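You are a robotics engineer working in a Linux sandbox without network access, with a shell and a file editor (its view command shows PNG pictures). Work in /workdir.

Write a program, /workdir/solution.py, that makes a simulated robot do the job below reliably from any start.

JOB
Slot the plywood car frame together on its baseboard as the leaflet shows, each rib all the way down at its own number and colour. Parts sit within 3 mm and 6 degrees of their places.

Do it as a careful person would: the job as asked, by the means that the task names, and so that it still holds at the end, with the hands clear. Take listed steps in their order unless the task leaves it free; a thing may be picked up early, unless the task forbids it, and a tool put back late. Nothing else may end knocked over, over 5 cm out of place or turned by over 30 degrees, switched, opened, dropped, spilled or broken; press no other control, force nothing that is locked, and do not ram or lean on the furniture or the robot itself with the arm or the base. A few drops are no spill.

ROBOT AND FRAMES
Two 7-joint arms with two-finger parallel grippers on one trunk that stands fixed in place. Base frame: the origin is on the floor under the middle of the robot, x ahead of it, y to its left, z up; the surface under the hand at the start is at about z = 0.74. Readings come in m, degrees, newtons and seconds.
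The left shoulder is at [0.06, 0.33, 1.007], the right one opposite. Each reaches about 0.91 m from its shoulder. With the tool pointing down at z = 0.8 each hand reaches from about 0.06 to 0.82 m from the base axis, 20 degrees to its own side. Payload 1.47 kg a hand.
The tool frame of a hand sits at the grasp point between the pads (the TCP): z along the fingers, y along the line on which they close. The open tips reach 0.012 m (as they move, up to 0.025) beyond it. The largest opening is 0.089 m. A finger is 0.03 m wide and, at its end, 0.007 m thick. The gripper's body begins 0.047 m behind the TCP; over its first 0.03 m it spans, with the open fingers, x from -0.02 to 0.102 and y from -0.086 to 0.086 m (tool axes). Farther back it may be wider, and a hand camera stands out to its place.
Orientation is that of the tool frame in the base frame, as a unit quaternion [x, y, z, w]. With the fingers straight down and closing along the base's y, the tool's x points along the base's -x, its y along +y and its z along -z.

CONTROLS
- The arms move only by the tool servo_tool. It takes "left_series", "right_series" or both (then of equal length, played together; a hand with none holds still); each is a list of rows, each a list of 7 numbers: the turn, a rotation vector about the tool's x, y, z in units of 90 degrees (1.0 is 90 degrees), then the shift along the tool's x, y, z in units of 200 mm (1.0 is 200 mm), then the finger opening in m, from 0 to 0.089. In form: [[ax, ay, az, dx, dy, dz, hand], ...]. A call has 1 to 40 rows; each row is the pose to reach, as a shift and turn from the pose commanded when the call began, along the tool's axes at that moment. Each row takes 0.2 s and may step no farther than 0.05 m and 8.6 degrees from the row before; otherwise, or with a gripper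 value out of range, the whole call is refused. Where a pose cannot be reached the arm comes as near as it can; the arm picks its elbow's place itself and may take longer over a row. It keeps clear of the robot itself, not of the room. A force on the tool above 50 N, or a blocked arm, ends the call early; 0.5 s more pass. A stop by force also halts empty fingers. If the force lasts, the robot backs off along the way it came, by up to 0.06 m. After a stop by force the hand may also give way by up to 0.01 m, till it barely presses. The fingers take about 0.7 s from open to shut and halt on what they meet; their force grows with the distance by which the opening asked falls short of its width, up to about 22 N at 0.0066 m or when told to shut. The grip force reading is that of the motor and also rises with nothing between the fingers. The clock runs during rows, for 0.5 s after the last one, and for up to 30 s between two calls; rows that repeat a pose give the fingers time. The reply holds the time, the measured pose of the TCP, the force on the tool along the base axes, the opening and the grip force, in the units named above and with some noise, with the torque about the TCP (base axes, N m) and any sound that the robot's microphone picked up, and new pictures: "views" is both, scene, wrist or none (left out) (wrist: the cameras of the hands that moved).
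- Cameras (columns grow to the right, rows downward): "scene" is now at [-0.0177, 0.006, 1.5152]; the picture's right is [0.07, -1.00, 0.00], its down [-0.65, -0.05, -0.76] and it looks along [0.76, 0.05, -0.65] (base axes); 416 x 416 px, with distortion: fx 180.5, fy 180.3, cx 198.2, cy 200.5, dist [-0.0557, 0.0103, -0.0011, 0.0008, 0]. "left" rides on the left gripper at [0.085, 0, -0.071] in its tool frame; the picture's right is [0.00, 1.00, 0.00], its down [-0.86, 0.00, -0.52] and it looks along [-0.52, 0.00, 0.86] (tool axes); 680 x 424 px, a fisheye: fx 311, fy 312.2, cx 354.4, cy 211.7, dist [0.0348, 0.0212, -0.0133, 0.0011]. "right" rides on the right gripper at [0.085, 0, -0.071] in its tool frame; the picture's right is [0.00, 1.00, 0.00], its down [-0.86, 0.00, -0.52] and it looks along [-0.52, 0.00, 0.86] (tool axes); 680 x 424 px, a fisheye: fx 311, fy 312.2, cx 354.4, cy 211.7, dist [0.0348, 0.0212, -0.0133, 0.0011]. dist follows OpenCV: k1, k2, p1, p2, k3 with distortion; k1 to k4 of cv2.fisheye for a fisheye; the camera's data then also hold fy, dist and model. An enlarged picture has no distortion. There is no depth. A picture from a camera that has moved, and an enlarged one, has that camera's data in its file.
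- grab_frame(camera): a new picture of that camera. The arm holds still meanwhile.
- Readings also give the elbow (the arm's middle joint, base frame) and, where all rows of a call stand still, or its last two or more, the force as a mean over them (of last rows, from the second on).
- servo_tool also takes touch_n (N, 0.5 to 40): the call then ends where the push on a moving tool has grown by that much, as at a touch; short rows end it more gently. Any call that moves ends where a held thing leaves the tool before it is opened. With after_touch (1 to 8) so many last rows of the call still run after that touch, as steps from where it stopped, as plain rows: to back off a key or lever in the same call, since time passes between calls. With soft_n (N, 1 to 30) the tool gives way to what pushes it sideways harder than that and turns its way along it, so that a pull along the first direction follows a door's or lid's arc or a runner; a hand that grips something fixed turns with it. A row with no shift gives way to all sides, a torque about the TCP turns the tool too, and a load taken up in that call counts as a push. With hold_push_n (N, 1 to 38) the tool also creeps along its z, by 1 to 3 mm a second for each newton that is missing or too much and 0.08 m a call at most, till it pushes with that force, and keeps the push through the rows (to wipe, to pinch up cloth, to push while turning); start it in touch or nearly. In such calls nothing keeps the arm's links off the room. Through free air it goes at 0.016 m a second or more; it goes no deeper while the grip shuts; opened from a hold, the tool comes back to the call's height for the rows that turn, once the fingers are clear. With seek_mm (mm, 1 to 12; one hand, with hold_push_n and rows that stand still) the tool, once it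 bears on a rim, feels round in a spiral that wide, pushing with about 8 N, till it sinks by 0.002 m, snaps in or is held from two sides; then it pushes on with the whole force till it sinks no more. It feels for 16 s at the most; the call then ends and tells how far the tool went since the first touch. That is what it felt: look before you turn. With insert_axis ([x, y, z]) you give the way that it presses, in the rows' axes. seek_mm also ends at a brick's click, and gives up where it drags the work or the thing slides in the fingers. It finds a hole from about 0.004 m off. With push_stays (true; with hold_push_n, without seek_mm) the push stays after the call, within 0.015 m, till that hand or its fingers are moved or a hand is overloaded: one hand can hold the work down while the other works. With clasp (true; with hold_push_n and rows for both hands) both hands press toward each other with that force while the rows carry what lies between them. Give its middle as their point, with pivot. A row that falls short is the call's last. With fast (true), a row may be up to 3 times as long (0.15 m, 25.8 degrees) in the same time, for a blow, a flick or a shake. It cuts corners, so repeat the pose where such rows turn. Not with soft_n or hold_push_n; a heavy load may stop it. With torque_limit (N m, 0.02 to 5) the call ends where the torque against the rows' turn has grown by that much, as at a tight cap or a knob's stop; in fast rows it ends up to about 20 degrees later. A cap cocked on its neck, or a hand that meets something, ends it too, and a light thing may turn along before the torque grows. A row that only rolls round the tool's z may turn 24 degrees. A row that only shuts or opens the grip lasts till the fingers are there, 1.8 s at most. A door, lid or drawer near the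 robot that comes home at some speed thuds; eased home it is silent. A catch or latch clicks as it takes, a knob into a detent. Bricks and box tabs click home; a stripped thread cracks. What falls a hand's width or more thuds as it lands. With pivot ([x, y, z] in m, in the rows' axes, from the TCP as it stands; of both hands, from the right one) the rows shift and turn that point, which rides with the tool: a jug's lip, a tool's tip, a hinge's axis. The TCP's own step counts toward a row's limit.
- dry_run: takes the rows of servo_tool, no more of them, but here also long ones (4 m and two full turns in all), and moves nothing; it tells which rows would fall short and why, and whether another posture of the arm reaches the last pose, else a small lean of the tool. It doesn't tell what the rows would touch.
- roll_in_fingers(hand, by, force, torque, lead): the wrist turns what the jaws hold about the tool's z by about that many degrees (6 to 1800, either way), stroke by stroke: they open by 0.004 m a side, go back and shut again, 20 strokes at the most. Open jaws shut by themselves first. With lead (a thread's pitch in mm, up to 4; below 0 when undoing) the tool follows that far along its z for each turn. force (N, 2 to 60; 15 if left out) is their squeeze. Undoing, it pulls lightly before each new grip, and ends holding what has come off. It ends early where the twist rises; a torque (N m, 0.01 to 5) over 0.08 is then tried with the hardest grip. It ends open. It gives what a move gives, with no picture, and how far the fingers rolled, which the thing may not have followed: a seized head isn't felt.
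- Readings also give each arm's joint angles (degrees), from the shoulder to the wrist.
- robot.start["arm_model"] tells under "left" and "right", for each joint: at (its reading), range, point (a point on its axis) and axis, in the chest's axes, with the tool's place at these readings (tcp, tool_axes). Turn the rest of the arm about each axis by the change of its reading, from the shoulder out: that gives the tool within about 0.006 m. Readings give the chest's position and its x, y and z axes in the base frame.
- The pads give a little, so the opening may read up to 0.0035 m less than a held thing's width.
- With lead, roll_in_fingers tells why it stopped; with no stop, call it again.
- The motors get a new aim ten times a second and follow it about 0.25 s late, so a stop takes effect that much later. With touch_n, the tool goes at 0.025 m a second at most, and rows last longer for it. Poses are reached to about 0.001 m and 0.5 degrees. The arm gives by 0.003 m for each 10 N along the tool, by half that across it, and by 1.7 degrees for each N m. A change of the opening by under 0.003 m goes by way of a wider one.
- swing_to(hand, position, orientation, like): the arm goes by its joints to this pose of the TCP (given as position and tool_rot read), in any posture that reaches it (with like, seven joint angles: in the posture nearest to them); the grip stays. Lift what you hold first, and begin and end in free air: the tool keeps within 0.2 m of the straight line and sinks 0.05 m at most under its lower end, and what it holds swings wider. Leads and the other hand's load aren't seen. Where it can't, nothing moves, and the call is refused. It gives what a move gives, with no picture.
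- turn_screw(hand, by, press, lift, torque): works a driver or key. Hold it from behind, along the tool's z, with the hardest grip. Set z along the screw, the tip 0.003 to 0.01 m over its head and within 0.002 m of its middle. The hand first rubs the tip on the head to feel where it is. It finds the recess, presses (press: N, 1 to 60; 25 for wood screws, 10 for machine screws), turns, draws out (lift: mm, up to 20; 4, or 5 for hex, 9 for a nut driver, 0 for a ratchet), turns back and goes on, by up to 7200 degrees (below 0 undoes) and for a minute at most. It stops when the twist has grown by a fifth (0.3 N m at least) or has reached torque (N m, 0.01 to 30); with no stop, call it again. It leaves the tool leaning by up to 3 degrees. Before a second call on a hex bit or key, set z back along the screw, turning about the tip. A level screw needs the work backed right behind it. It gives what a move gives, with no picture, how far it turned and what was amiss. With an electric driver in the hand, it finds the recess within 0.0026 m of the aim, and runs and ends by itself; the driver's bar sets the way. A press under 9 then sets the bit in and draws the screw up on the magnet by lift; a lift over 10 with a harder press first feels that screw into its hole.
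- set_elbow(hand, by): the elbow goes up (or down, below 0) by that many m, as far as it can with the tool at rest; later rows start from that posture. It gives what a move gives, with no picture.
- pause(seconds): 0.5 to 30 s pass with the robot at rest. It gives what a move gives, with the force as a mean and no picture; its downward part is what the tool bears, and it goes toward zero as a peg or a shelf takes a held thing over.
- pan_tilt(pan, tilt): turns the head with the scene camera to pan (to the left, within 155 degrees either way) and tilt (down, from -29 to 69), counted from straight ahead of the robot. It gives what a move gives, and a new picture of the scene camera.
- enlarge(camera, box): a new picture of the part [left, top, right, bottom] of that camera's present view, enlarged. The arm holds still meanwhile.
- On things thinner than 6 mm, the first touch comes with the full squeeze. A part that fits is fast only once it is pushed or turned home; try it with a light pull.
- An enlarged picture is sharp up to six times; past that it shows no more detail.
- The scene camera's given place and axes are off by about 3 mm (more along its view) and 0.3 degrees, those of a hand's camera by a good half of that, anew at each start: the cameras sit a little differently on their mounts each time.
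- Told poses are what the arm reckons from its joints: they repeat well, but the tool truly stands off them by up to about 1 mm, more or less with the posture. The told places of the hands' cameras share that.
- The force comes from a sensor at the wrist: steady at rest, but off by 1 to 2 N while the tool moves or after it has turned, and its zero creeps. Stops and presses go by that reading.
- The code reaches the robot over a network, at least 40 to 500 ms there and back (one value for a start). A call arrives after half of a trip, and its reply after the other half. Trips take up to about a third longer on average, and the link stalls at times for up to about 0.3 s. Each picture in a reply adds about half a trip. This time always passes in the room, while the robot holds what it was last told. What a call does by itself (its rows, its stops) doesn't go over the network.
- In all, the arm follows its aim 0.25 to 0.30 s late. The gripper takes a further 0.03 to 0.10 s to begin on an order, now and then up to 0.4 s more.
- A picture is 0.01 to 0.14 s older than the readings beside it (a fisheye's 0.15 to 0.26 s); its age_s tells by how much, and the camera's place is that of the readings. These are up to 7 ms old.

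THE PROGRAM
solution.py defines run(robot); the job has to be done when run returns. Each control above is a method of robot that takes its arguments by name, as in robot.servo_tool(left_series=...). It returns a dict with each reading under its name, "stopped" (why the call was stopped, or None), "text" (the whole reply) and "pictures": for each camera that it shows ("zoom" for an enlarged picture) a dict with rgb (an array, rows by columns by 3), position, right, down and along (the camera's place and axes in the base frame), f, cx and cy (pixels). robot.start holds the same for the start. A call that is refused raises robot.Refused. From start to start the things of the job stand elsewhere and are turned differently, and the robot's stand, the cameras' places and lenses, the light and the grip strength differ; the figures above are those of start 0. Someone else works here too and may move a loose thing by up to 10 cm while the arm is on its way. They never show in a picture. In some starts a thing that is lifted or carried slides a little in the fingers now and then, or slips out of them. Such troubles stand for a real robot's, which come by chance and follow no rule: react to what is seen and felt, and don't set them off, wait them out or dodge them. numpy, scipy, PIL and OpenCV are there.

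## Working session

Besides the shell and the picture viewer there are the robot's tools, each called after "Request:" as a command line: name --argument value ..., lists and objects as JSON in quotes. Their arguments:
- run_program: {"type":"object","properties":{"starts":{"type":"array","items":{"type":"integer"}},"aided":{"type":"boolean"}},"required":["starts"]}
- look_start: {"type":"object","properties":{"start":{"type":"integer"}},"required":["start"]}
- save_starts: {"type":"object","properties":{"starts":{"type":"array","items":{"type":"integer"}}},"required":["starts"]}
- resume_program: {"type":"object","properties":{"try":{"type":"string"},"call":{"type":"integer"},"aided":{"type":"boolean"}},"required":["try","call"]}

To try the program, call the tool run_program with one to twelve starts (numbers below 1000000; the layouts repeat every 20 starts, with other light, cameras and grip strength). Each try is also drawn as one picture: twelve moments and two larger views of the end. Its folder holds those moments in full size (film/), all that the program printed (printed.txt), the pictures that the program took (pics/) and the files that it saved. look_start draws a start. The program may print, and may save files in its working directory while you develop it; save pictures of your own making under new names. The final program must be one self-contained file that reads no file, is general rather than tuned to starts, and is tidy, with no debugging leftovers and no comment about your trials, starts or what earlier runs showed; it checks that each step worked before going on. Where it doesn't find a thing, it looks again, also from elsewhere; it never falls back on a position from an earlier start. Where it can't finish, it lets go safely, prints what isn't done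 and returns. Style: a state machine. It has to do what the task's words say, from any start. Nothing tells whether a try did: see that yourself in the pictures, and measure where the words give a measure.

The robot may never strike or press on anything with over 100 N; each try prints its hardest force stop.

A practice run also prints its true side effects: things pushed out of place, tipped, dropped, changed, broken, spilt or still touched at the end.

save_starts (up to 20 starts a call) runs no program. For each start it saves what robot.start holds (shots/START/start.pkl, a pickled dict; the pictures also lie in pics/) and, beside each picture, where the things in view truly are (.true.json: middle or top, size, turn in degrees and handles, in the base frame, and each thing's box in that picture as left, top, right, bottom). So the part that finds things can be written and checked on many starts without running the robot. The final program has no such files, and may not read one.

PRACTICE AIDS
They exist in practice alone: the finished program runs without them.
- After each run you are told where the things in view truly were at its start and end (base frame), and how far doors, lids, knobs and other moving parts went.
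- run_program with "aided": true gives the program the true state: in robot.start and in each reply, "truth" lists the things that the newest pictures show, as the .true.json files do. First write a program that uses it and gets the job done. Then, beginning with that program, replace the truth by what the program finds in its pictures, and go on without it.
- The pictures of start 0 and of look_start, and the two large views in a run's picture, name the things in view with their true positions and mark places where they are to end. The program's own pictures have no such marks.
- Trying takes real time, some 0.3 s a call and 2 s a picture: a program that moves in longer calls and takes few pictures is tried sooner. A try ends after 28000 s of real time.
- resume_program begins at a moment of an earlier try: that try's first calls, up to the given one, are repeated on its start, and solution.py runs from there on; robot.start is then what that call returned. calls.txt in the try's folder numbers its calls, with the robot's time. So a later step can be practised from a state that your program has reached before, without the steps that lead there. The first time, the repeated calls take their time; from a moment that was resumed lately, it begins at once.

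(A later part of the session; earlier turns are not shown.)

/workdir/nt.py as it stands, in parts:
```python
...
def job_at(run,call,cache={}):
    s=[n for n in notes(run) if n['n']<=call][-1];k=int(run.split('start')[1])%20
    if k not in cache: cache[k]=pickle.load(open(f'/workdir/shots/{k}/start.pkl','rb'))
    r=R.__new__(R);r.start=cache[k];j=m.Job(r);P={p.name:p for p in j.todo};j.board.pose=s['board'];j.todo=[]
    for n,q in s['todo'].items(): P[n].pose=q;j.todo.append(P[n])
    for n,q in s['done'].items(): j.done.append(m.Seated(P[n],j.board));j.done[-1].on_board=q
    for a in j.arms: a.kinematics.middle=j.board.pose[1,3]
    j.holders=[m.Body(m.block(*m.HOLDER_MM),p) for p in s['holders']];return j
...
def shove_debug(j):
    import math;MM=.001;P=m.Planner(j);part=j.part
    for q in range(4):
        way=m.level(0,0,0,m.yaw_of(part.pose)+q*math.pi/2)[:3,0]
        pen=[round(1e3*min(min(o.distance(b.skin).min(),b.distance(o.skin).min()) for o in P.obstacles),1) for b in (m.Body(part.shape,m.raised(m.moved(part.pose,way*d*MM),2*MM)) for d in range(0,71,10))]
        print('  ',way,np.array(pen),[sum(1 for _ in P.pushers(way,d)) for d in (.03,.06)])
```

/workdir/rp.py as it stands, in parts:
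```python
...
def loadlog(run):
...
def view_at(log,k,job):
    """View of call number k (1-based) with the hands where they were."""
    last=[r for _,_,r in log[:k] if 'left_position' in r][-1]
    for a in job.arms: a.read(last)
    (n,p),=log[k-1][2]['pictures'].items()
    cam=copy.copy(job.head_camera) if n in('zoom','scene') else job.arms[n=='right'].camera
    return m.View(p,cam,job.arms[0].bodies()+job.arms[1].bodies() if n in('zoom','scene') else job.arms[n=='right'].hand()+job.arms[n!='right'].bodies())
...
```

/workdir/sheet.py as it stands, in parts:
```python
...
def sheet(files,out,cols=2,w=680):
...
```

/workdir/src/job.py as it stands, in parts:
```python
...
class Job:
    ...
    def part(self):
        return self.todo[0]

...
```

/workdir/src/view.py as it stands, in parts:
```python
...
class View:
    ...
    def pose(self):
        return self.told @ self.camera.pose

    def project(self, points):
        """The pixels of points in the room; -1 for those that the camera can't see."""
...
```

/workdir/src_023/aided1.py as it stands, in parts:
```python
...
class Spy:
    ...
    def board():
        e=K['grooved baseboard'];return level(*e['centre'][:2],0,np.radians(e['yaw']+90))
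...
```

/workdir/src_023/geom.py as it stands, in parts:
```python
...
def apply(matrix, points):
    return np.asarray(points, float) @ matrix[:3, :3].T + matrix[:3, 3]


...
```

View /workdir/v/a.png

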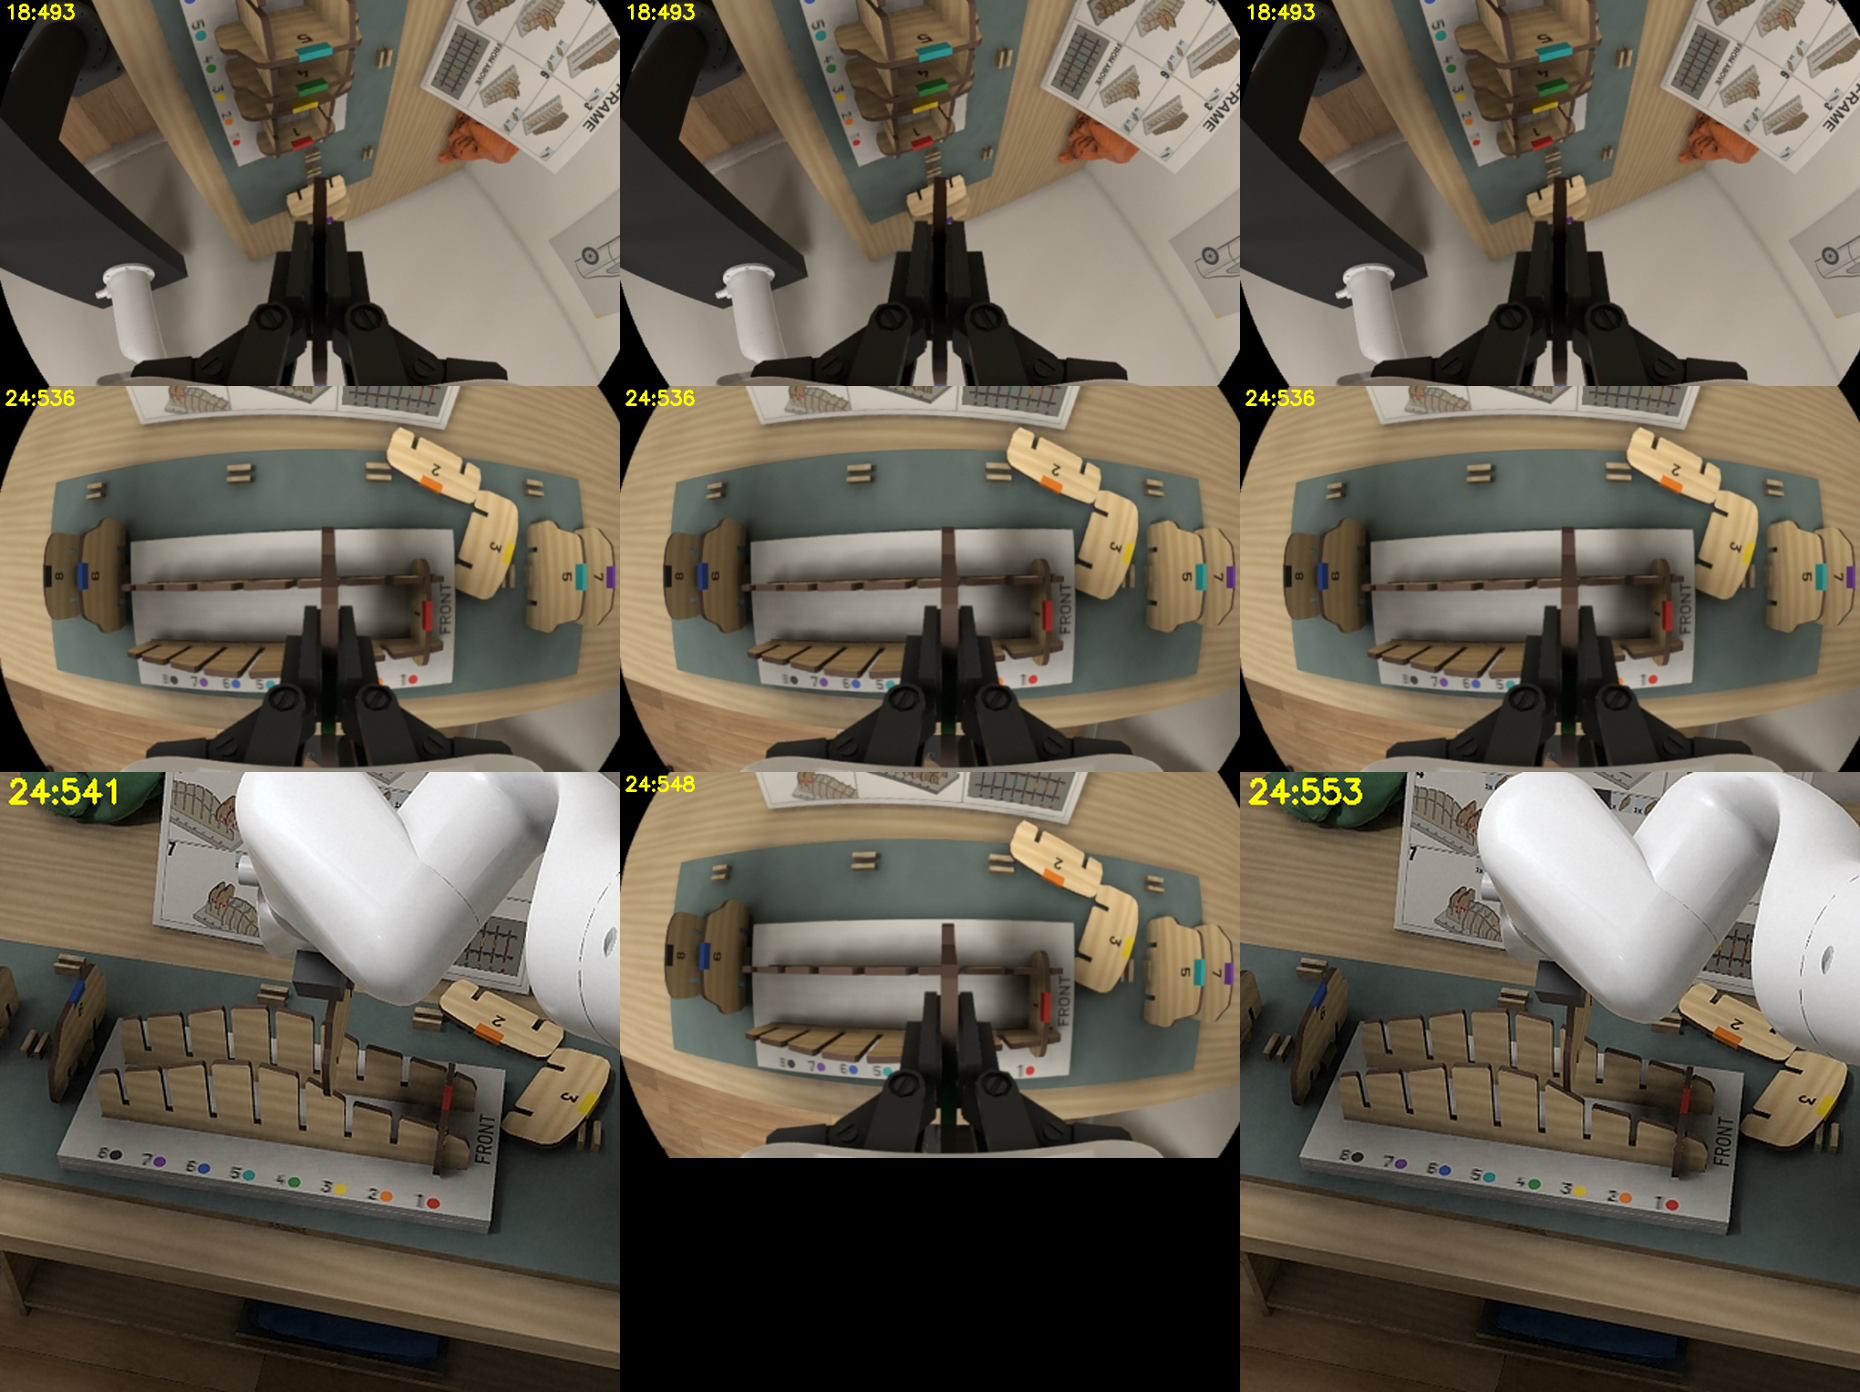

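```bash
cd /workdir && grep -n "SKIP" -B2 runs/026_start24/dev.txt | cut -c1-100 | head -8; cat > t33.py <<'E'
from nt import *
ims=[]
for a in sys.argv[1:]:
    run,k=a.split(':');k=int(k);j=job_at(run,k);st,log=loadlog(run);print(a,j.part.name,(j.part.pose[:3,3]-j.board.pose[:3,3])*1e3,j.part.pose[2,:3]);shove_debug(j)
    c=m.apply(j.part.pose,j.part.shape.middle)
    for i in [i for i in range(k,0,-1) if log[i-1][2].get('pictures')][:4]:
        v=view_at(log,i,j);p=v.project(c[None])[0];im=cv2.getRectSubPix(v.data['rgb'][...,::-1].copy(),(260,260),tuple(map(float,p)));ims.append(im)
sheet(ims,'v/a.png',8,230)
E
python t33.py 026_start18:176 026_start18:635 026_start12:400 026_start24:267 026_start24:470
```

```text
72-267-267 502s locate>shove orange l sh[] part[-0.9 0.6 -0.8 0.1 0.0]
73-267-267 502s shove>EXC orange l sh[]
74:SKIP orange rib: no hand can get at the orange rib
--
123-481-481 1030s locate>shove yellow r sh[] part[0.2 0.9 -0.4 0.4 0.3]
124-481-481 1030s shove>EXC yellow r sh[]
125:SKIP yellow rib: no hand can get at the yellow rib
--
026_start18:176 orange rib [  33.16 -331.13   -9.48] [ 0.01 -0.86  0.52]
   [-1.  0.  0.] [-2.1 -2.1 -2.1 -2.1 -2.1 -2.1 -2.1 -1.1] [42, 38]
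   [-0. -1.  0.] [-2.1 -2.9 -2.8 -2.4 -2.4 -2.3  1.   9.2] [0, 0]
   [ 1. -0.  0.] [-2.1 -2.1 -2.1 -2.1 -2.1 -1.6 -1.6 -0.6] [264, 162]
   [0. 1. 0.] [-2.1 -0.4  4.8  1.  -2.8 -2.1 -1.9 -2.1] [0, 0]
026_start18:635 purple rib [  38.45 -391.23  -13.18] [-0.01 -0.98 -0.21]
   [-1.   -0.04 -0.  ] [0.3 0.4 0.5 0.5 0.3 0.4 0.8 1.3] [30, 24]
   [ 0.04 -1.    0.  ] [ 0.3  9.  18.5 28.5 38.  48.  56.9 62.1] [0, 0]
   [1.   0.04 0.  ] [0.3 0.4 0.4 0.5 0.5 0.4 0.3 0.3] [58, 48]
   [-0.04  1.    0.  ] [ 0.3 -6.1 -2.1 -2.2 -2.3 -4.3 -6.1 -1.6] [0, 0]
026_start12:400 red rib [ -3.52 273.39 -18.1 ] [ 0.   -0.69  0.72]
   [-1.    0.03  0.  ] [-6.1 -6.1 -6.1 -6.1 -6.1 -6.1 -6.1 -6.1] [20, 6]
   [-0.03 -1.    0.  ] [-6.1 -2.8 -2.8 -2.9 -5.1 -3.1 -2.7 -6.8] [0, 0]
   [ 1.   -0.03  0.  ] [-6.1 -6.1 -6.1 -6.1 -4.6 -0.4 -0.4 -0.4] [70, 10]
   [0.03 1.   0.  ] [-6.1 -3.6 -2.9  2.8 -3.  -5.6 -4.1 -2.9] [0, 0]
026_start24:267 orange rib [ 183.33 -163.04  -12.52] [ 0.09 -1.    0.03]
   [0.42 0.91 0.  ] [ 0.5 -0.1 -1.1 -2.1 -2.8 -3.6 -4.1 -5.1] [60, 60]
   [-0.91  0.42  0.  ] [  0.5  -0.1  -0.   -0.6  -9.6 -10.1 -10.1 -10.1] [28, 28]
   [-0.42 -0.91  0.  ] [ 0.5  4.7 13.2 11.8  4.4 -1.8 -2.7 -2.5] [2, 2]
   [ 0.91 -0.42  0.  ] [ 0.5  5.2 11.3 18.3 25.3 32.3 39.3 44.4] [66, 66]
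026_start24:470 yellow rib [  71.85 -184.56  -16.84] [0.   0.98 0.22]
   [ 0.95 -0.31  0.  ] [-10.1 -10.1 -10.1  -9.1  -8.6  -8.1  -5.5  -2.9] [42, 8]
   [0.31 0.95 0.  ] [-10.1 -10.1 -10.1 -10.1 -10.1 -10.1 -10.1 -10.1] [0, 0]
   [-0.95  0.31  0.  ] [-10.1 -10.1 -10.1 -10.1 -10.1 -10.1 -10.1 -10.1] [72, 68]
   [-0.31 -0.95  0.  ] [-10.1  -9.1  -5.3  -3.   -3.   -3.   -2.7  -3.6] [0, 0]
```

View /workdir/v/a.png

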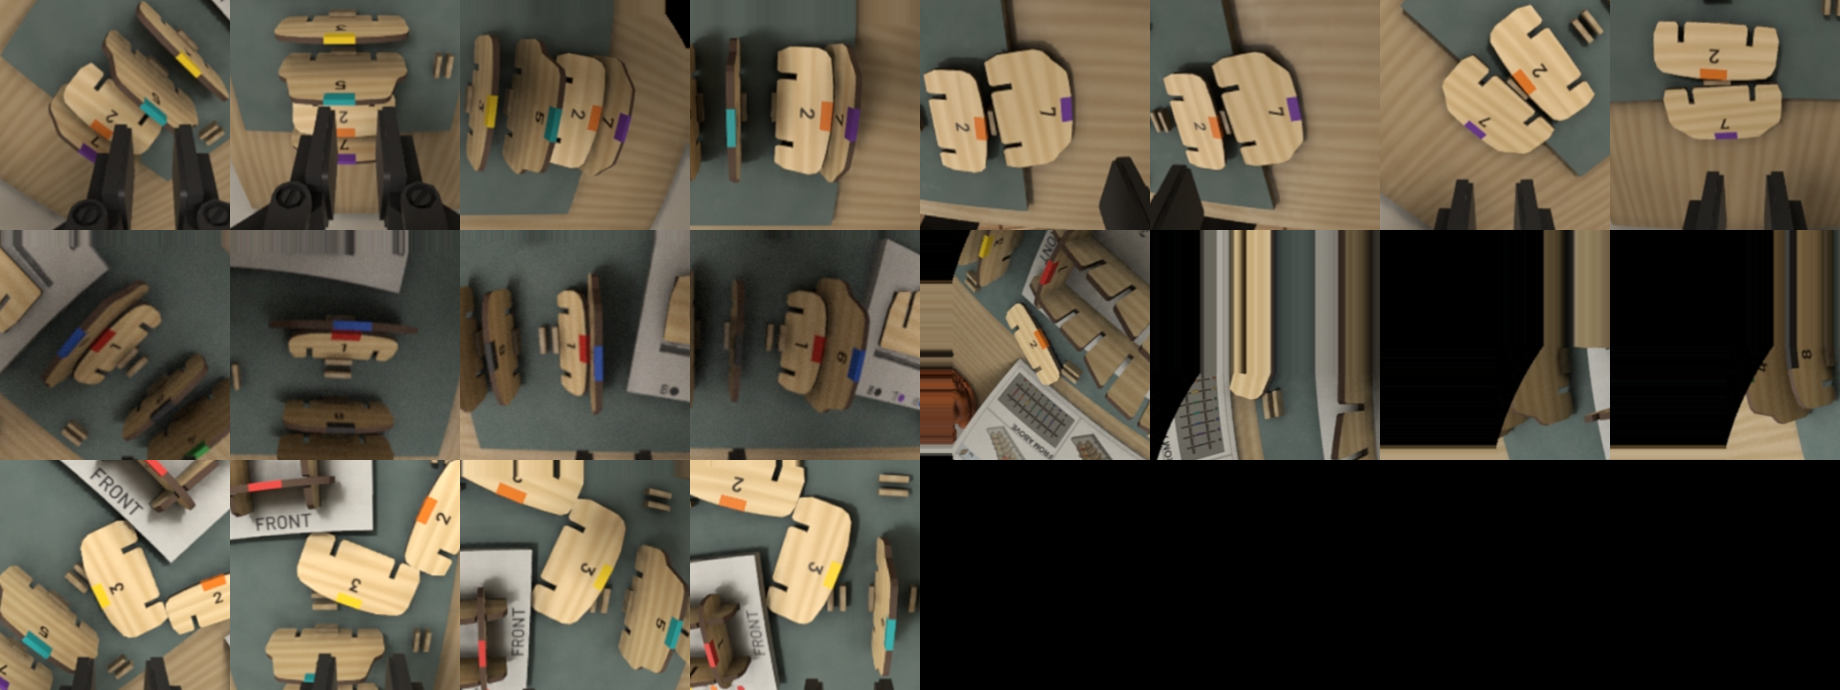

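```bash
cd /workdir && cut -c1-250 mock3.py; grep -n "def apart" -A16 src/shape.py; grep -n "class Body" -A22 src/shape.py; cut -c1-260 mkres.py | head -14
```

```text
"""kinematic mock of the recovery on the recorded scenes"""
from t28 import *
from scipy.spatial.transform import Rotation as Ro
class Rb:
    class Refused(Exception):pass
    def __init__(s,j,st):
        s.j=j;s.start=st;s.r=dict(st);s.k={a.side:a.kinematics for a in j.arms};s.n=0;s.msg=[];s.state=''
        s.p={a.side:a.pose.copy() for a in j.arms};s.check=False
    def say(s,x):
        x=s.state+':'+x
        if s.check and x not in s.msg: s.msg.append(x)
    def put(s,h,p):
        s.p[h]=p;s.r[h+'_position']=p[:3,3];s.r[h+'_tool_rot']=Ro.from_matrix(p[:3,:3]).as_quat();j=s.j
        b=m.LEAST_ELBOW_BEND;m.LEAST_ELBOW_BEND=.3;q=s.k[h].inverse(p);m.LEAST_ELBOW_BEND=b
        if q is None: s.say('far')
        else: s.r[h+'_joint angles']=np.degrees(q)
        a=j.arms[h=='right'];o=j.arms[h!='right'];hand=m.hand_at(p,a.opening if a.opening else .006)
        ob=[b for b in j.bodies if b is not j.part]+j.holders
        if not m.apart(hand,ob,0): s.say('hand-hits')
        if not m.apart(hand,o.bodies(),.004 if s.state=='hand_over' else .02): s.say('arms')
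        if j.holding and a is j.arm and s.state in('carry','hand_over'):
            P=[m.Body(j.part.shape,p@m.inv(j.grip.tool))]
            if not m.apart(P,ob,.002): s.say('part-hits')
    def reply(s,stop=None): s.n+=1;s.r.update(stopped=stop,text='',clock=0);return dict(s.r,pictures={})
    def swing_to(s,hand,position,orientation,like): s.put(hand,m.pose(position,Ro.from_quat(orientation).as_rotvec()));return s.reply()
    def servo_tool(s,**kw):
        for h in s.k:
            rows=kw.get(h+'_series')
            if rows is None: continue
            p0=s.p[h]
            for k,r in enumerate(rows):
                if k%2==0 or k==len(rows)-1: s.put(h,p0@m.pose(np.array(r[3:6])*.2,np.array(r[:3])*np.pi/2))
            j=s.j;s.r[h+'_grip_width']=max(j.grip.width if j.grip and h==j.arm.side else .006,rows[-1][6])
        return s.reply()
    def pause(s,seconds): return s.reply()
    def grab_frame(s,camera): return dict(pictures={camera:dict(s.start['pictures'][camera])},text='')
    def enlarge(s,camera,box): return dict(pictures={'zoom':dict(s.start['pictures']['scene'])},text='')
m.wrong_colour=lambda*a:False;m.settle=lambda*a,**k:1;m.fit=lambda*a:[1]
def go(run,s):
    j=scene(run,s);r=Rb(j,j.robot.start);j.robot=r
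    for a in j.arms: a.robot=r
    O=m.Job.profile_offset;j.profile_offset=lambda:O(j) if j.profiles else np.zeros(3)
    for a in j.arms: j.park(a)
    j.arm=j.arms_by_side(j.part.pose[1,3])[0];j.look_from(j.arm,*j.part.pose[:2,3],-135)
    r.check=True;st=j.locate;seq=[]
    try:
        while st.__name__ not in('insert','search'):
            r.state=st.__name__;seq.append(r.state[:2]);st=st()
    except (m.Trouble,m.Stuck) as e: r.say(str(e))
    return seq,r.msg,j
if __name__=='__main__':
  for k,((run,i),s) in enumerate(S.items()):
    if k%2!=int(sys.argv[1]) or s['tilt']<8 and (run[9:],s['todo'][0][0][:3]) not in(('9','red'),('9','ora'),('6','yel')): continue
    seq,msg,j=go(run,s)
    if msg: print(run[9:],j.part.name[:3],'t',s['tilt'],'-'.join(seq),msg,flush=True)
96:def apart(bodies, others, margin):
97-    """Whether each of the bodies keeps that far from each of the others."""
98-    for group, points in ((bodies, [other.skin for other in others]), (others, [body.skin for body in bodies])):
99-        points = np.vstack(points)
100-        for body in group:
101-            local = apply(inv(body.pose), points)
102-            near = np.all((local > body.shape.low - margin) & (local < body.shape.high + margin), axis=1)
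103-            if np.any(body.shape.distance(local[near]) < margin):
104-                return False
105-    return True
106-
107-
108-@lru_cache
109-def block(length_mm, thickness_mm, low_mm, high_mm):
110-    half = length_mm / 2
111-    return Shape(np.array([(-half, low_mm), (half, low_mm), (half, high_mm), (-half, high_mm)]) * MM, thickness_mm * MM)
112-
82:class Body:
83-    """A shape at a pose in the room."""
84-
85-    def __init__(self, shape, place=None):
86-        self.shape, self.pose = shape, place
87-
88-    @property
89-    def skin(self):
90-        return apply(self.pose, self.shape.skin)
91-
92-    def distance(self, points):
93-        return self.shape.distance(apply(inv(self.pose), points))
94-
95-
96-def apart(bodies, others, margin):
97-    """Whether each of the bodies keeps that far from each of the others."""
98-    for group, points in ((bodies, [other.skin for other in others]), (others, [body.skin for body in bodies])):
99-        points = np.vstack(points)
100-        for body in group:
101-            local = apply(inv(body.pose), points)
102-            near = np.all((local > body.shape.low - margin) & (local < body.shape.high + margin), axis=1)
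103-            if np.any(body.shape.distance(local[near]) < margin):
104-                return False
"""writes src/res.py: states of the 020 landings for resume_program"""
from ds import *
import base64,zlib
GT=pickle.load(open('gt020.pkl','rb'));ST={};STARTS={};order=[q.name for q in m.kit_parts()];last=None
for run,N,i in drops('020'):
    if run not in STARTS:
        st,log=pickle.load(gzip.open(f'runs/{run}/log.pkl.gz'));STARTS[run]={k:v for k,v in st.items() if k not in('truth','text')};known={}
    n=N[i-1];name=N[i]['part'];known[name]=GT[run,i][1];r=log[N[i]['n0']-1][2]
    left={k:known.get(k,p) for k,p in n['todo'].items() if order.index(k)<order.index(name)}
    ST[round(r['clock'],1),tuple(r['left_position'])]=dict(run=run,part=name,left=left,arm=n['arm'],**{k:n[k] for k in('board','todo','done','holders','cams')})
    e=tru(N[i],name)
    if not any(name in x['done'] for x in N): print(run[9:],name[:3],'t%d'%e['tilt'],'call',N[i]['n0'],'left',[k[:3] for k in left])
def plain(x):
    if isinstance(x,np.ndarray): return ('ND',x.tolist())
```

```bash
cd /workdir && ls && wc -l src/*.py && cat mk.py && cat ed.py
```

```text
devio.py
devlib.py
devlib2.py
ds.py
dv.py
ed.py
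gt020.pkl
kin.py
lean.py
lg.py
mk.py
mk_aided.py
mkres.py
mock0.py
mock1.py
mock2.py
mock3.py
nt.py
pics
reach.py
rect.py
rp.py
rs.py
runs
scenes0.pkl
scenes1.pkl
sheet.py
shots
sm.py
solution.py
sp.py
src
src_018
src_020
src_023
start0
sv.py
t0.py
t1.py
t10.py
t11.py
t12.py
t13.py
t14.py
t15.py
t16.py
t17.py
t18.py
t19.py
t2.py
t20.py
t21.py
t22.py
t23.py
t24.py
t25.py
t26.py
t27.py
t28.py
t29.py
t3.py
t30.py
t31.py
t32.py
t33.py
t4.py
t5.py
t6.py
t7.py
t8.py
t9.py
tab.py
v
    93 src/aided0.py
   125 src/aided1.py
   193 src/arm.py
    35 src/drop.py
   150 src/find.py
   116 src/fit.py
    84 src/geom.py
   244 src/grips.py
    61 src/head.py
     8 src/head0.py
   508 src/job.py
    51 src/kit.py
    72 src/parts.py
    35 src/res.py
   195 src/shape.py
    70 src/spy.py
   102 src/view.py
  2142 total
import sys
names=['head','geom','arm','kit','shape','view','fit','find','parts','grips','job']
s='\n\n'.join(open(f'src/{n}.py').read() for n in names)
if 'final' in sys.argv: s=s.replace("    fit.outlines = outlines\n","")
else:
    for n in ['spy']+sys.argv[1:]: s+='\n\n'+open(f'src/{n}.py').read()
open('solution.py','w').write(s)
compile(s,'solution.py','exec');print(s.count('\n'),'lines')
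def sub(f,a,b):
    s=open(f'/workdir/src/{f}.py').read();assert s.count(a)==1,(f,a,s.count(a));open(f'/workdir/src/{f}.py','w').write(s.replace(a,b))
```

```bash
cd /workdir && cat src/head.py src/geom.py src/arm.py
```

```text
"""Slots the plywood car frame together: both side profiles, then the ribs from front to rear.

The program knows the kit (outlines, colours, seats) and finds the baseboard and every part in its
pictures. A state machine takes one part at a time: locate, grasp, lift, carry, align, insert,
release, verify. A part that is not where it was expected is searched for and taken again.

Lengths are in metres unless a name says otherwise. A part's frame has its origin in the middle of
its foot, x along it, y through its thickness and z up.
"""
import copy
import math
from collections import namedtuple
from functools import cached_property, lru_cache
from itertools import product

import cv2
import numpy as np
from scipy.spatial.transform import Rotation

MM = 0.001
TABLE_TOP = 0.74
MAT_TOP = TABLE_TOP + 12 * MM
BOARD_TOP = MAT_TOP + 20 * MM
WORK_AREA = ((0.25, 0.9), (-0.65, 0.7))

CARRY_HEIGHT = BOARD_TOP + 0.11  # of a carried part's foot
LOOK_HEIGHT = BOARD_TOP + 0.145  # of the tool, with the fingertips over everything
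SWING_HEIGHT = BOARD_TOP + 0.2
MID_AIR_HEIGHT = BOARD_TOP + 0.28  # where a held part can be turned over
LIFT_SLACK = 40 * MM  # so much of a lift may slant, where the arm does not reach straight up
SPARE_REACH = (30 * MM, 15 * MM, 0.0, -10 * MM)  # at carrying height
HOVER = 14 * MM  # of a held part over the mouth of its slots
FREE_STRIDE, CARRY_STRIDE, LIFT_STRIDE, FEEL_STRIDE, PUSH_STRIDE = 45 * MM, 35 * MM, 12 * MM, 5 * MM, 2.5 * MM
OPEN_WIDE, OPEN_TO_TAKE_OVER, OPEN_TO_RELEASE = 89 * MM, 30 * MM, 18 * MM
STEEPEST_PINCH = 28.0  # degrees between a rim's normal and the line of the pads' push
MOST_TILT = 55.0  # degrees of the tool from upright, near the table
SCOOP_GAP, DEEPEST_SCOOP, SHOVE_RUN_UP = 2 * MM, 16 * MM, 5 * MM
# Ways to take a part: the angle between the pads and the faces (None for a grip on the rim), and the least depth.
SURE_TO_DOUBTFUL = ((0, 8 * MM), (15, 10 * MM), (30, 9 * MM), (40, 7 * MM), (None, 0.0), (50, 5 * MM))
ELBOW_BENDS = np.radians([30, 150])
ELBOW_ROOM = 0.51  # to either side of the baseboard's middle
LIGHT_TOUCH = 4.0  # newtons
PUSHES = ((6.0, 0.0), (9.0, 0.0), (12.0, 1.5 * MM), (12.0, -1.5 * MM))  # newtons and offset, try after try
MOST_LEAN = 1.5 * MM  # of the side profiles, at half their height
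MOST_TRIES = 24  # for each part

BATCH = 300  # poses that are weighed at a time
LEVELS = 75.0  # steps in which a full match of colour is stored
GRAZING = 0.06
FAINTEST_EDGE = 0.04
FAINTEST_MARK = 0.35
GOOD_FIT = 0.45
NEAR, FAR = (4.0, 2.5, 1.5, 1.0), (8.0, 6.0, 4.0, 2.5, 1.5, 1.0)  # mm within which an edge is sought, round after round


class Trouble(Exception):
    """A step did not work; the state machine may try again."""


class Stuck(Exception):
    """The job cannot be finished."""
# ---------------------------------------------------------------- poses

ALONG, ACROSS, UP = np.eye(3)


def unit(vectors):
    return vectors / np.maximum(np.linalg.norm(vectors, axis=-1, keepdims=True), 1e-12)


def pose(position=(0.0, 0.0, 0.0), turn=(0.0, 0.0, 0.0)):
    """A 4 x 4 pose from a position and a rotation vector in radians."""
    matrix = np.eye(4)
    matrix[:3, :3] = cv2.Rodrigues(np.asarray(turn, float))[0]
    matrix[:3, 3] = position
    return matrix


def level(x, y, z, yaw=0.0):
    return pose((x, y, z), (0.0, 0.0, yaw))


HALF_TURN = level(0.0, 0.0, 0.0, math.pi)


def inv(matrix):
    result = np.eye(4)
    result[:3, :3] = matrix[:3, :3].T
    result[:3, 3] = -matrix[:3, :3].T @ matrix[:3, 3]
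    return result


def apply(matrix, points):
    return np.asarray(points, float) @ matrix[:3, :3].T + matrix[:3, 3]


def moved(matrix, shift):
    """The pose shifted along the base axes."""
    return pose(shift) @ matrix


def raised(matrix, height):
    return moved(matrix, (0.0, 0.0, height))


def at_height(matrix, z):
    return raised(matrix, z - matrix[2, 3])


def placed(matrix, position):
    return moved(matrix, position - matrix[:3, 3])


def backed_off(tool, distance):
    """The tool pose, drawn back as steeply as it can be without moving across its pads."""
    closing = tool[:3, 1]
    return moved(tool, distance * unit(UP - closing * closing[2] - 0.02 * tool[:3, 2]))


def turn_of(matrix):
    return Rotation.from_matrix(matrix[:3, :3]).as_rotvec()


def yaw_of(matrix):
    return math.atan2(matrix[1, 0], matrix[0, 0])


def gap(a, b):
    """Distance (m) and angle (degrees) between two poses."""
    return np.linalg.norm(a[:3, 3] - b[:3, 3]), math.degrees(np.linalg.norm(turn_of(inv(a) @ b)))


def between(a, b, share):
    result = a @ pose(turn=turn_of(inv(a) @ b) * share)
    result[:3, 3] = a[:3, 3] + share * (b[:3, 3] - a[:3, 3])
    return result


def pointing_down(position, yaw_deg, lean_deg=0.0):
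    """A tool pose with the fingers down.

    At yaw 0 the camera is on the far side of the hand. A lean tips the wrist away from the camera.
    """
    return (pose(position, (0.0, 0.0, math.radians(yaw_deg)))
            @ pose(turn=(0.0, -math.radians(lean_deg), 0.0)) @ pose(turn=(math.pi, 0.0, 0.0)))
# ---------------------------------------------------------------- arms

class Kinematics:
    """Forward and inverse kinematics of one arm, from the model that the robot gives."""

    def __init__(self, start, side):
        model = start["arm_model"][side]
        chest, axes = np.array(start["chest position"]), np.array(start["chest axes"])
        self.home = np.radians(model["at"])
        self.limits = np.radians(model["range"]) + (0.1, -0.1)
        self.limits[3] = ELBOW_BENDS
        self.points = np.array(model["point"]) @ axes + chest
        self.axes = np.array(model["axis"]) @ axes
        self.axes /= np.linalg.norm(self.axes, axis=1)[:, None]
        self.tool = pose(np.array(model["tcp"]) @ axes + chest)
        self.tool[:3, :3] = Rotation.from_matrix((np.array(model["tool_axes"]) @ axes).T).as_matrix()
        self.middle = 0.0  # of the room for the elbow

    def forward(self, joints):
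        """The tool's pose, and a point on each joint's axis with that axis."""
        chain, points, axes = np.eye(4), [], []
        for point, axis, angle in zip(self.points, self.axes, joints - self.home):
            points.append(chain[:3, :3] @ point + chain[:3, 3])
            axes.append(chain[:3, :3] @ axis)
            link = pose(turn=axis * angle)
            link[:3, 3] = point - link[:3, :3] @ point
            chain = chain @ link
        return chain @ self.tool, np.array(points), np.array(axes)

    def inverse(self, target):
        """Joint angles with the elbow straight over the line of reach, or None if out of easy reach."""
        reach = target[:3, 3] - 0.25 * target[:3, 2] - self.points[0]
        bearing = math.atan2(reach[1], reach[0])
        spin = (bearing - yaw_of(target) + math.pi) % (2 * math.pi) - math.pi
        sense = np.sign(self.axes[0][2])
        joints = np.array([bearing * sense, 0.4, 0.0, 1.5, 0.0, 1.0, spin * sense])
        for _ in range(40):
            tool, points, axes = self.forward(joints)
            error = np.r_[target[:3, 3] - tool[:3, 3], 0.3 * turn_of(target @ inv(tool))]
            if np.linalg.norm(error) < 1e-4:
                inside = np.all((joints > self.limits[:, 0]) & (joints < self.limits[:, 1]))
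                return joints if inside and abs(points[3, 1] - self.middle) < ELBOW_ROOM else None
            jacobian = np.vstack([np.cross(axes, tool[:3, 3] - points).T, 0.3 * axes.T])
            jacobian[:, 2] = 0.0
            step = jacobian.T @ np.linalg.solve(jacobian @ jacobian.T + 1e-5 * np.eye(6), error)
            joints = joints + step * min(1.0, 0.4 / np.abs(step).max())
        return None


class Arm:
    """One arm: keeps track of its commanded pose and turns paths into rows."""

    def __init__(self, robot, side):
        self.robot, self.side = robot, side
        self.outward = 1.0 if side == "left" else -1.0
        self.kinematics = Kinematics(robot.start, side)
        self.shoulder = self.kinematics.points[1]
        self.camera = Camera(robot.start["pictures"][side])
        self.opening = OPEN_WIDE
        self.read(robot.start)
        self.aim = self.pose.copy()

    def read(self, reply):
        self.pose = pose(reply[self.side + "_position"],
                         Rotation.from_quat(reply[self.side + "_tool_rot"]).as_rotvec())
        self.force = np.array(reply[self.side + "_wrist_force"])
        self.torque = np.array(reply[self.side + "_torque"])
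        self.width = reply[self.side + "_grip_width"]
        self.joints = np.radians(reply[self.side + "_joint angles"])

    def reaches(self, *targets):
        return all(self.kinematics.inverse(target) is not None for target in targets)

    def farther(self, target, distance):
        """The pose at the same height, that much farther from the shoulder."""
        return moved(target, distance * unit((target[:3, 3] - self.shoulder) * (1.0, 1.0, 0.0)))

    def within_reach(self, target):
        """The pose, shifted toward the shoulder or away from it as far as it takes to reach it."""
        for distance in sorted(np.arange(-20, 12) * 0.015, key=abs):
            if self.reaches(self.farther(target, distance)):
                return self.farther(target, distance)
        raise Trouble(f"the {self.side} arm cannot reach its next place")

    def hand(self):
        return hand_at(self.pose, self.width)

    def limbs(self, joints):
        """The room that the arm takes up behind the hand."""
        tool, points, _ = self.kinematics.forward(joints)
        points = [points[1], points[3], points[4], points[6] - 40 * MM * tool[:3, 2]]
        return [limb(a, b) for a, b in zip(points, points[1:])]

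    def bodies(self):
        return self.hand() + self.limbs(self.joints)

    def bodies_at(self, tool, opening):
        """The room that hand and arm would take up at that tool pose, or None if it is out of reach."""
        joints = self.kinematics.inverse(tool)
        return None if joints is None else hand_at(tool, opening) + self.limbs(joints)

    def elbow_tilt(self):
        """How far the plane of upper arm and forearm leans from upright, in degrees."""
        return abs(math.degrees(math.asin(self.kinematics.forward(self.joints)[2][3][2])))

    def swing(self, target, splits=2):
        """Goes by the joints, through free air, to the posture that keeps the elbow tucked in; by halves if need be."""
        target = self.within_reach(target)
        joints = self.kinematics.inverse(target)
        try:
            reply = self.robot.swing_to(
                hand=self.side, position=target[:3, 3].tolist(), like=np.degrees(joints).tolist(),
                orientation=Rotation.from_matrix(target[:3, :3]).as_quat().tolist())
        except self.robot.Refused:
            if not splits:
                raise
            for stop in (between(self.aim, target, 0.5), target):
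                self.swing(stop, splits - 1)
            return
        self.read(reply)
        self.aim = self.pose.copy() if reply["stopped"] else target.copy()
        if reply["stopped"]:
            raise Trouble(f"the {self.side} arm was stopped: {reply['stopped']}")

    def steps(self, legs):
        """The poses of the rows along straight legs, each given as (pose, longest row)."""
        poses, last = [], self.aim
        for target, stride in legs:
            distance, angle = gap(last, target)
            count = math.ceil(max(distance / stride, angle / 7.0) - 1e-6)
            poses += [between(last, target, (k + 1) / count) for k in range(count)]
            last = target
        return poses or [last]

    def play(self, poses, **options):
        """Runs rows through the poses. Returns False if the robot stopped them early."""
        for first in range(0, len(poses), 40):
            batch, back = poses[first:first + 40], inv(self.aim)
            rows = [[*(turn_of(back @ p) / (math.pi / 2)).tolist(), *((back @ p)[:3, 3] / 0.2).tolist(),
                     self.opening] for p in batch]
            reply = self.robot.servo_tool(**{self.side + "_series": rows}, **options)
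            self.read(reply)
            if reply["stopped"]:
                if "on the row's line" in reply["stopped"]:
                    self.aim = self.nearest_on([self.aim] + batch)
                else:
                    self.aim = self.pose.copy()
                return False
            self.aim = batch[-1].copy()
        return True

    def nearest_on(self, poses):
        """The pose along the rows that lies nearest to where the tool is."""
        found = []
        for a, b in zip(poses, poses[1:]):
            line = b[:3, 3] - a[:3, 3]
            share = (self.pose[:3, 3] - a[:3, 3]) @ line / max(line @ line, 1e-12)
            found.append(between(a, b, min(1.0, max(0.0, share))))
        return min(found, key=lambda p: np.linalg.norm(p[:3, 3] - self.pose[:3, 3]))

    def move(self, *targets, stride=FREE_STRIDE, opening=None):
        """Goes through free air by way of the poses, easing into the last one."""
        if opening is not None:
            self.opening = opening
        poses = self.steps([(target, stride) for target in targets])
        before = poses[-2] if len(poses) > 1 else self.aim
        if gap(before, poses[-1])[0] > 0.012:
            poses.insert(-1, between(before, poses[-1], 0.75))
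        if not self.play(poses):
            raise Trouble(f"the {self.side} arm was stopped on its way")
        distance, angle = gap(self.aim, self.pose)
        if distance > 0.003 or angle > 1.2:
            self.aim = self.pose.copy()

    def travel(self, target, opening=None):
        """Takes the empty hand up, over everything, and down to the pose."""
        if np.allclose(self.aim, target, atol=0.003) and opening in (None, self.opening):
            return
        up = at_height(self.aim, max(self.aim[2, 3], LOOK_HEIGHT))
        if gap(up, target)[1] > 50 or self.elbow_tilt() > 6:
            if self.aim[2, 3] < SWING_HEIGHT - 5 * MM:
                self.move(up, self.within_reach(at_height(up, SWING_HEIGHT)))
            self.swing(at_height(target, SWING_HEIGHT))
            up = self.aim
        self.move(up, at_height(target, max(target[2, 3], LOOK_HEIGHT)), target, opening=opening)

    def feel(self, legs, force):
        """Goes along the legs till the push grows by that force. Returns True at a touch."""
        return not self.play(self.steps(legs), touch_n=force)

    def grip(self, opening):
        self.opening = opening
        self.play([self.aim])
```

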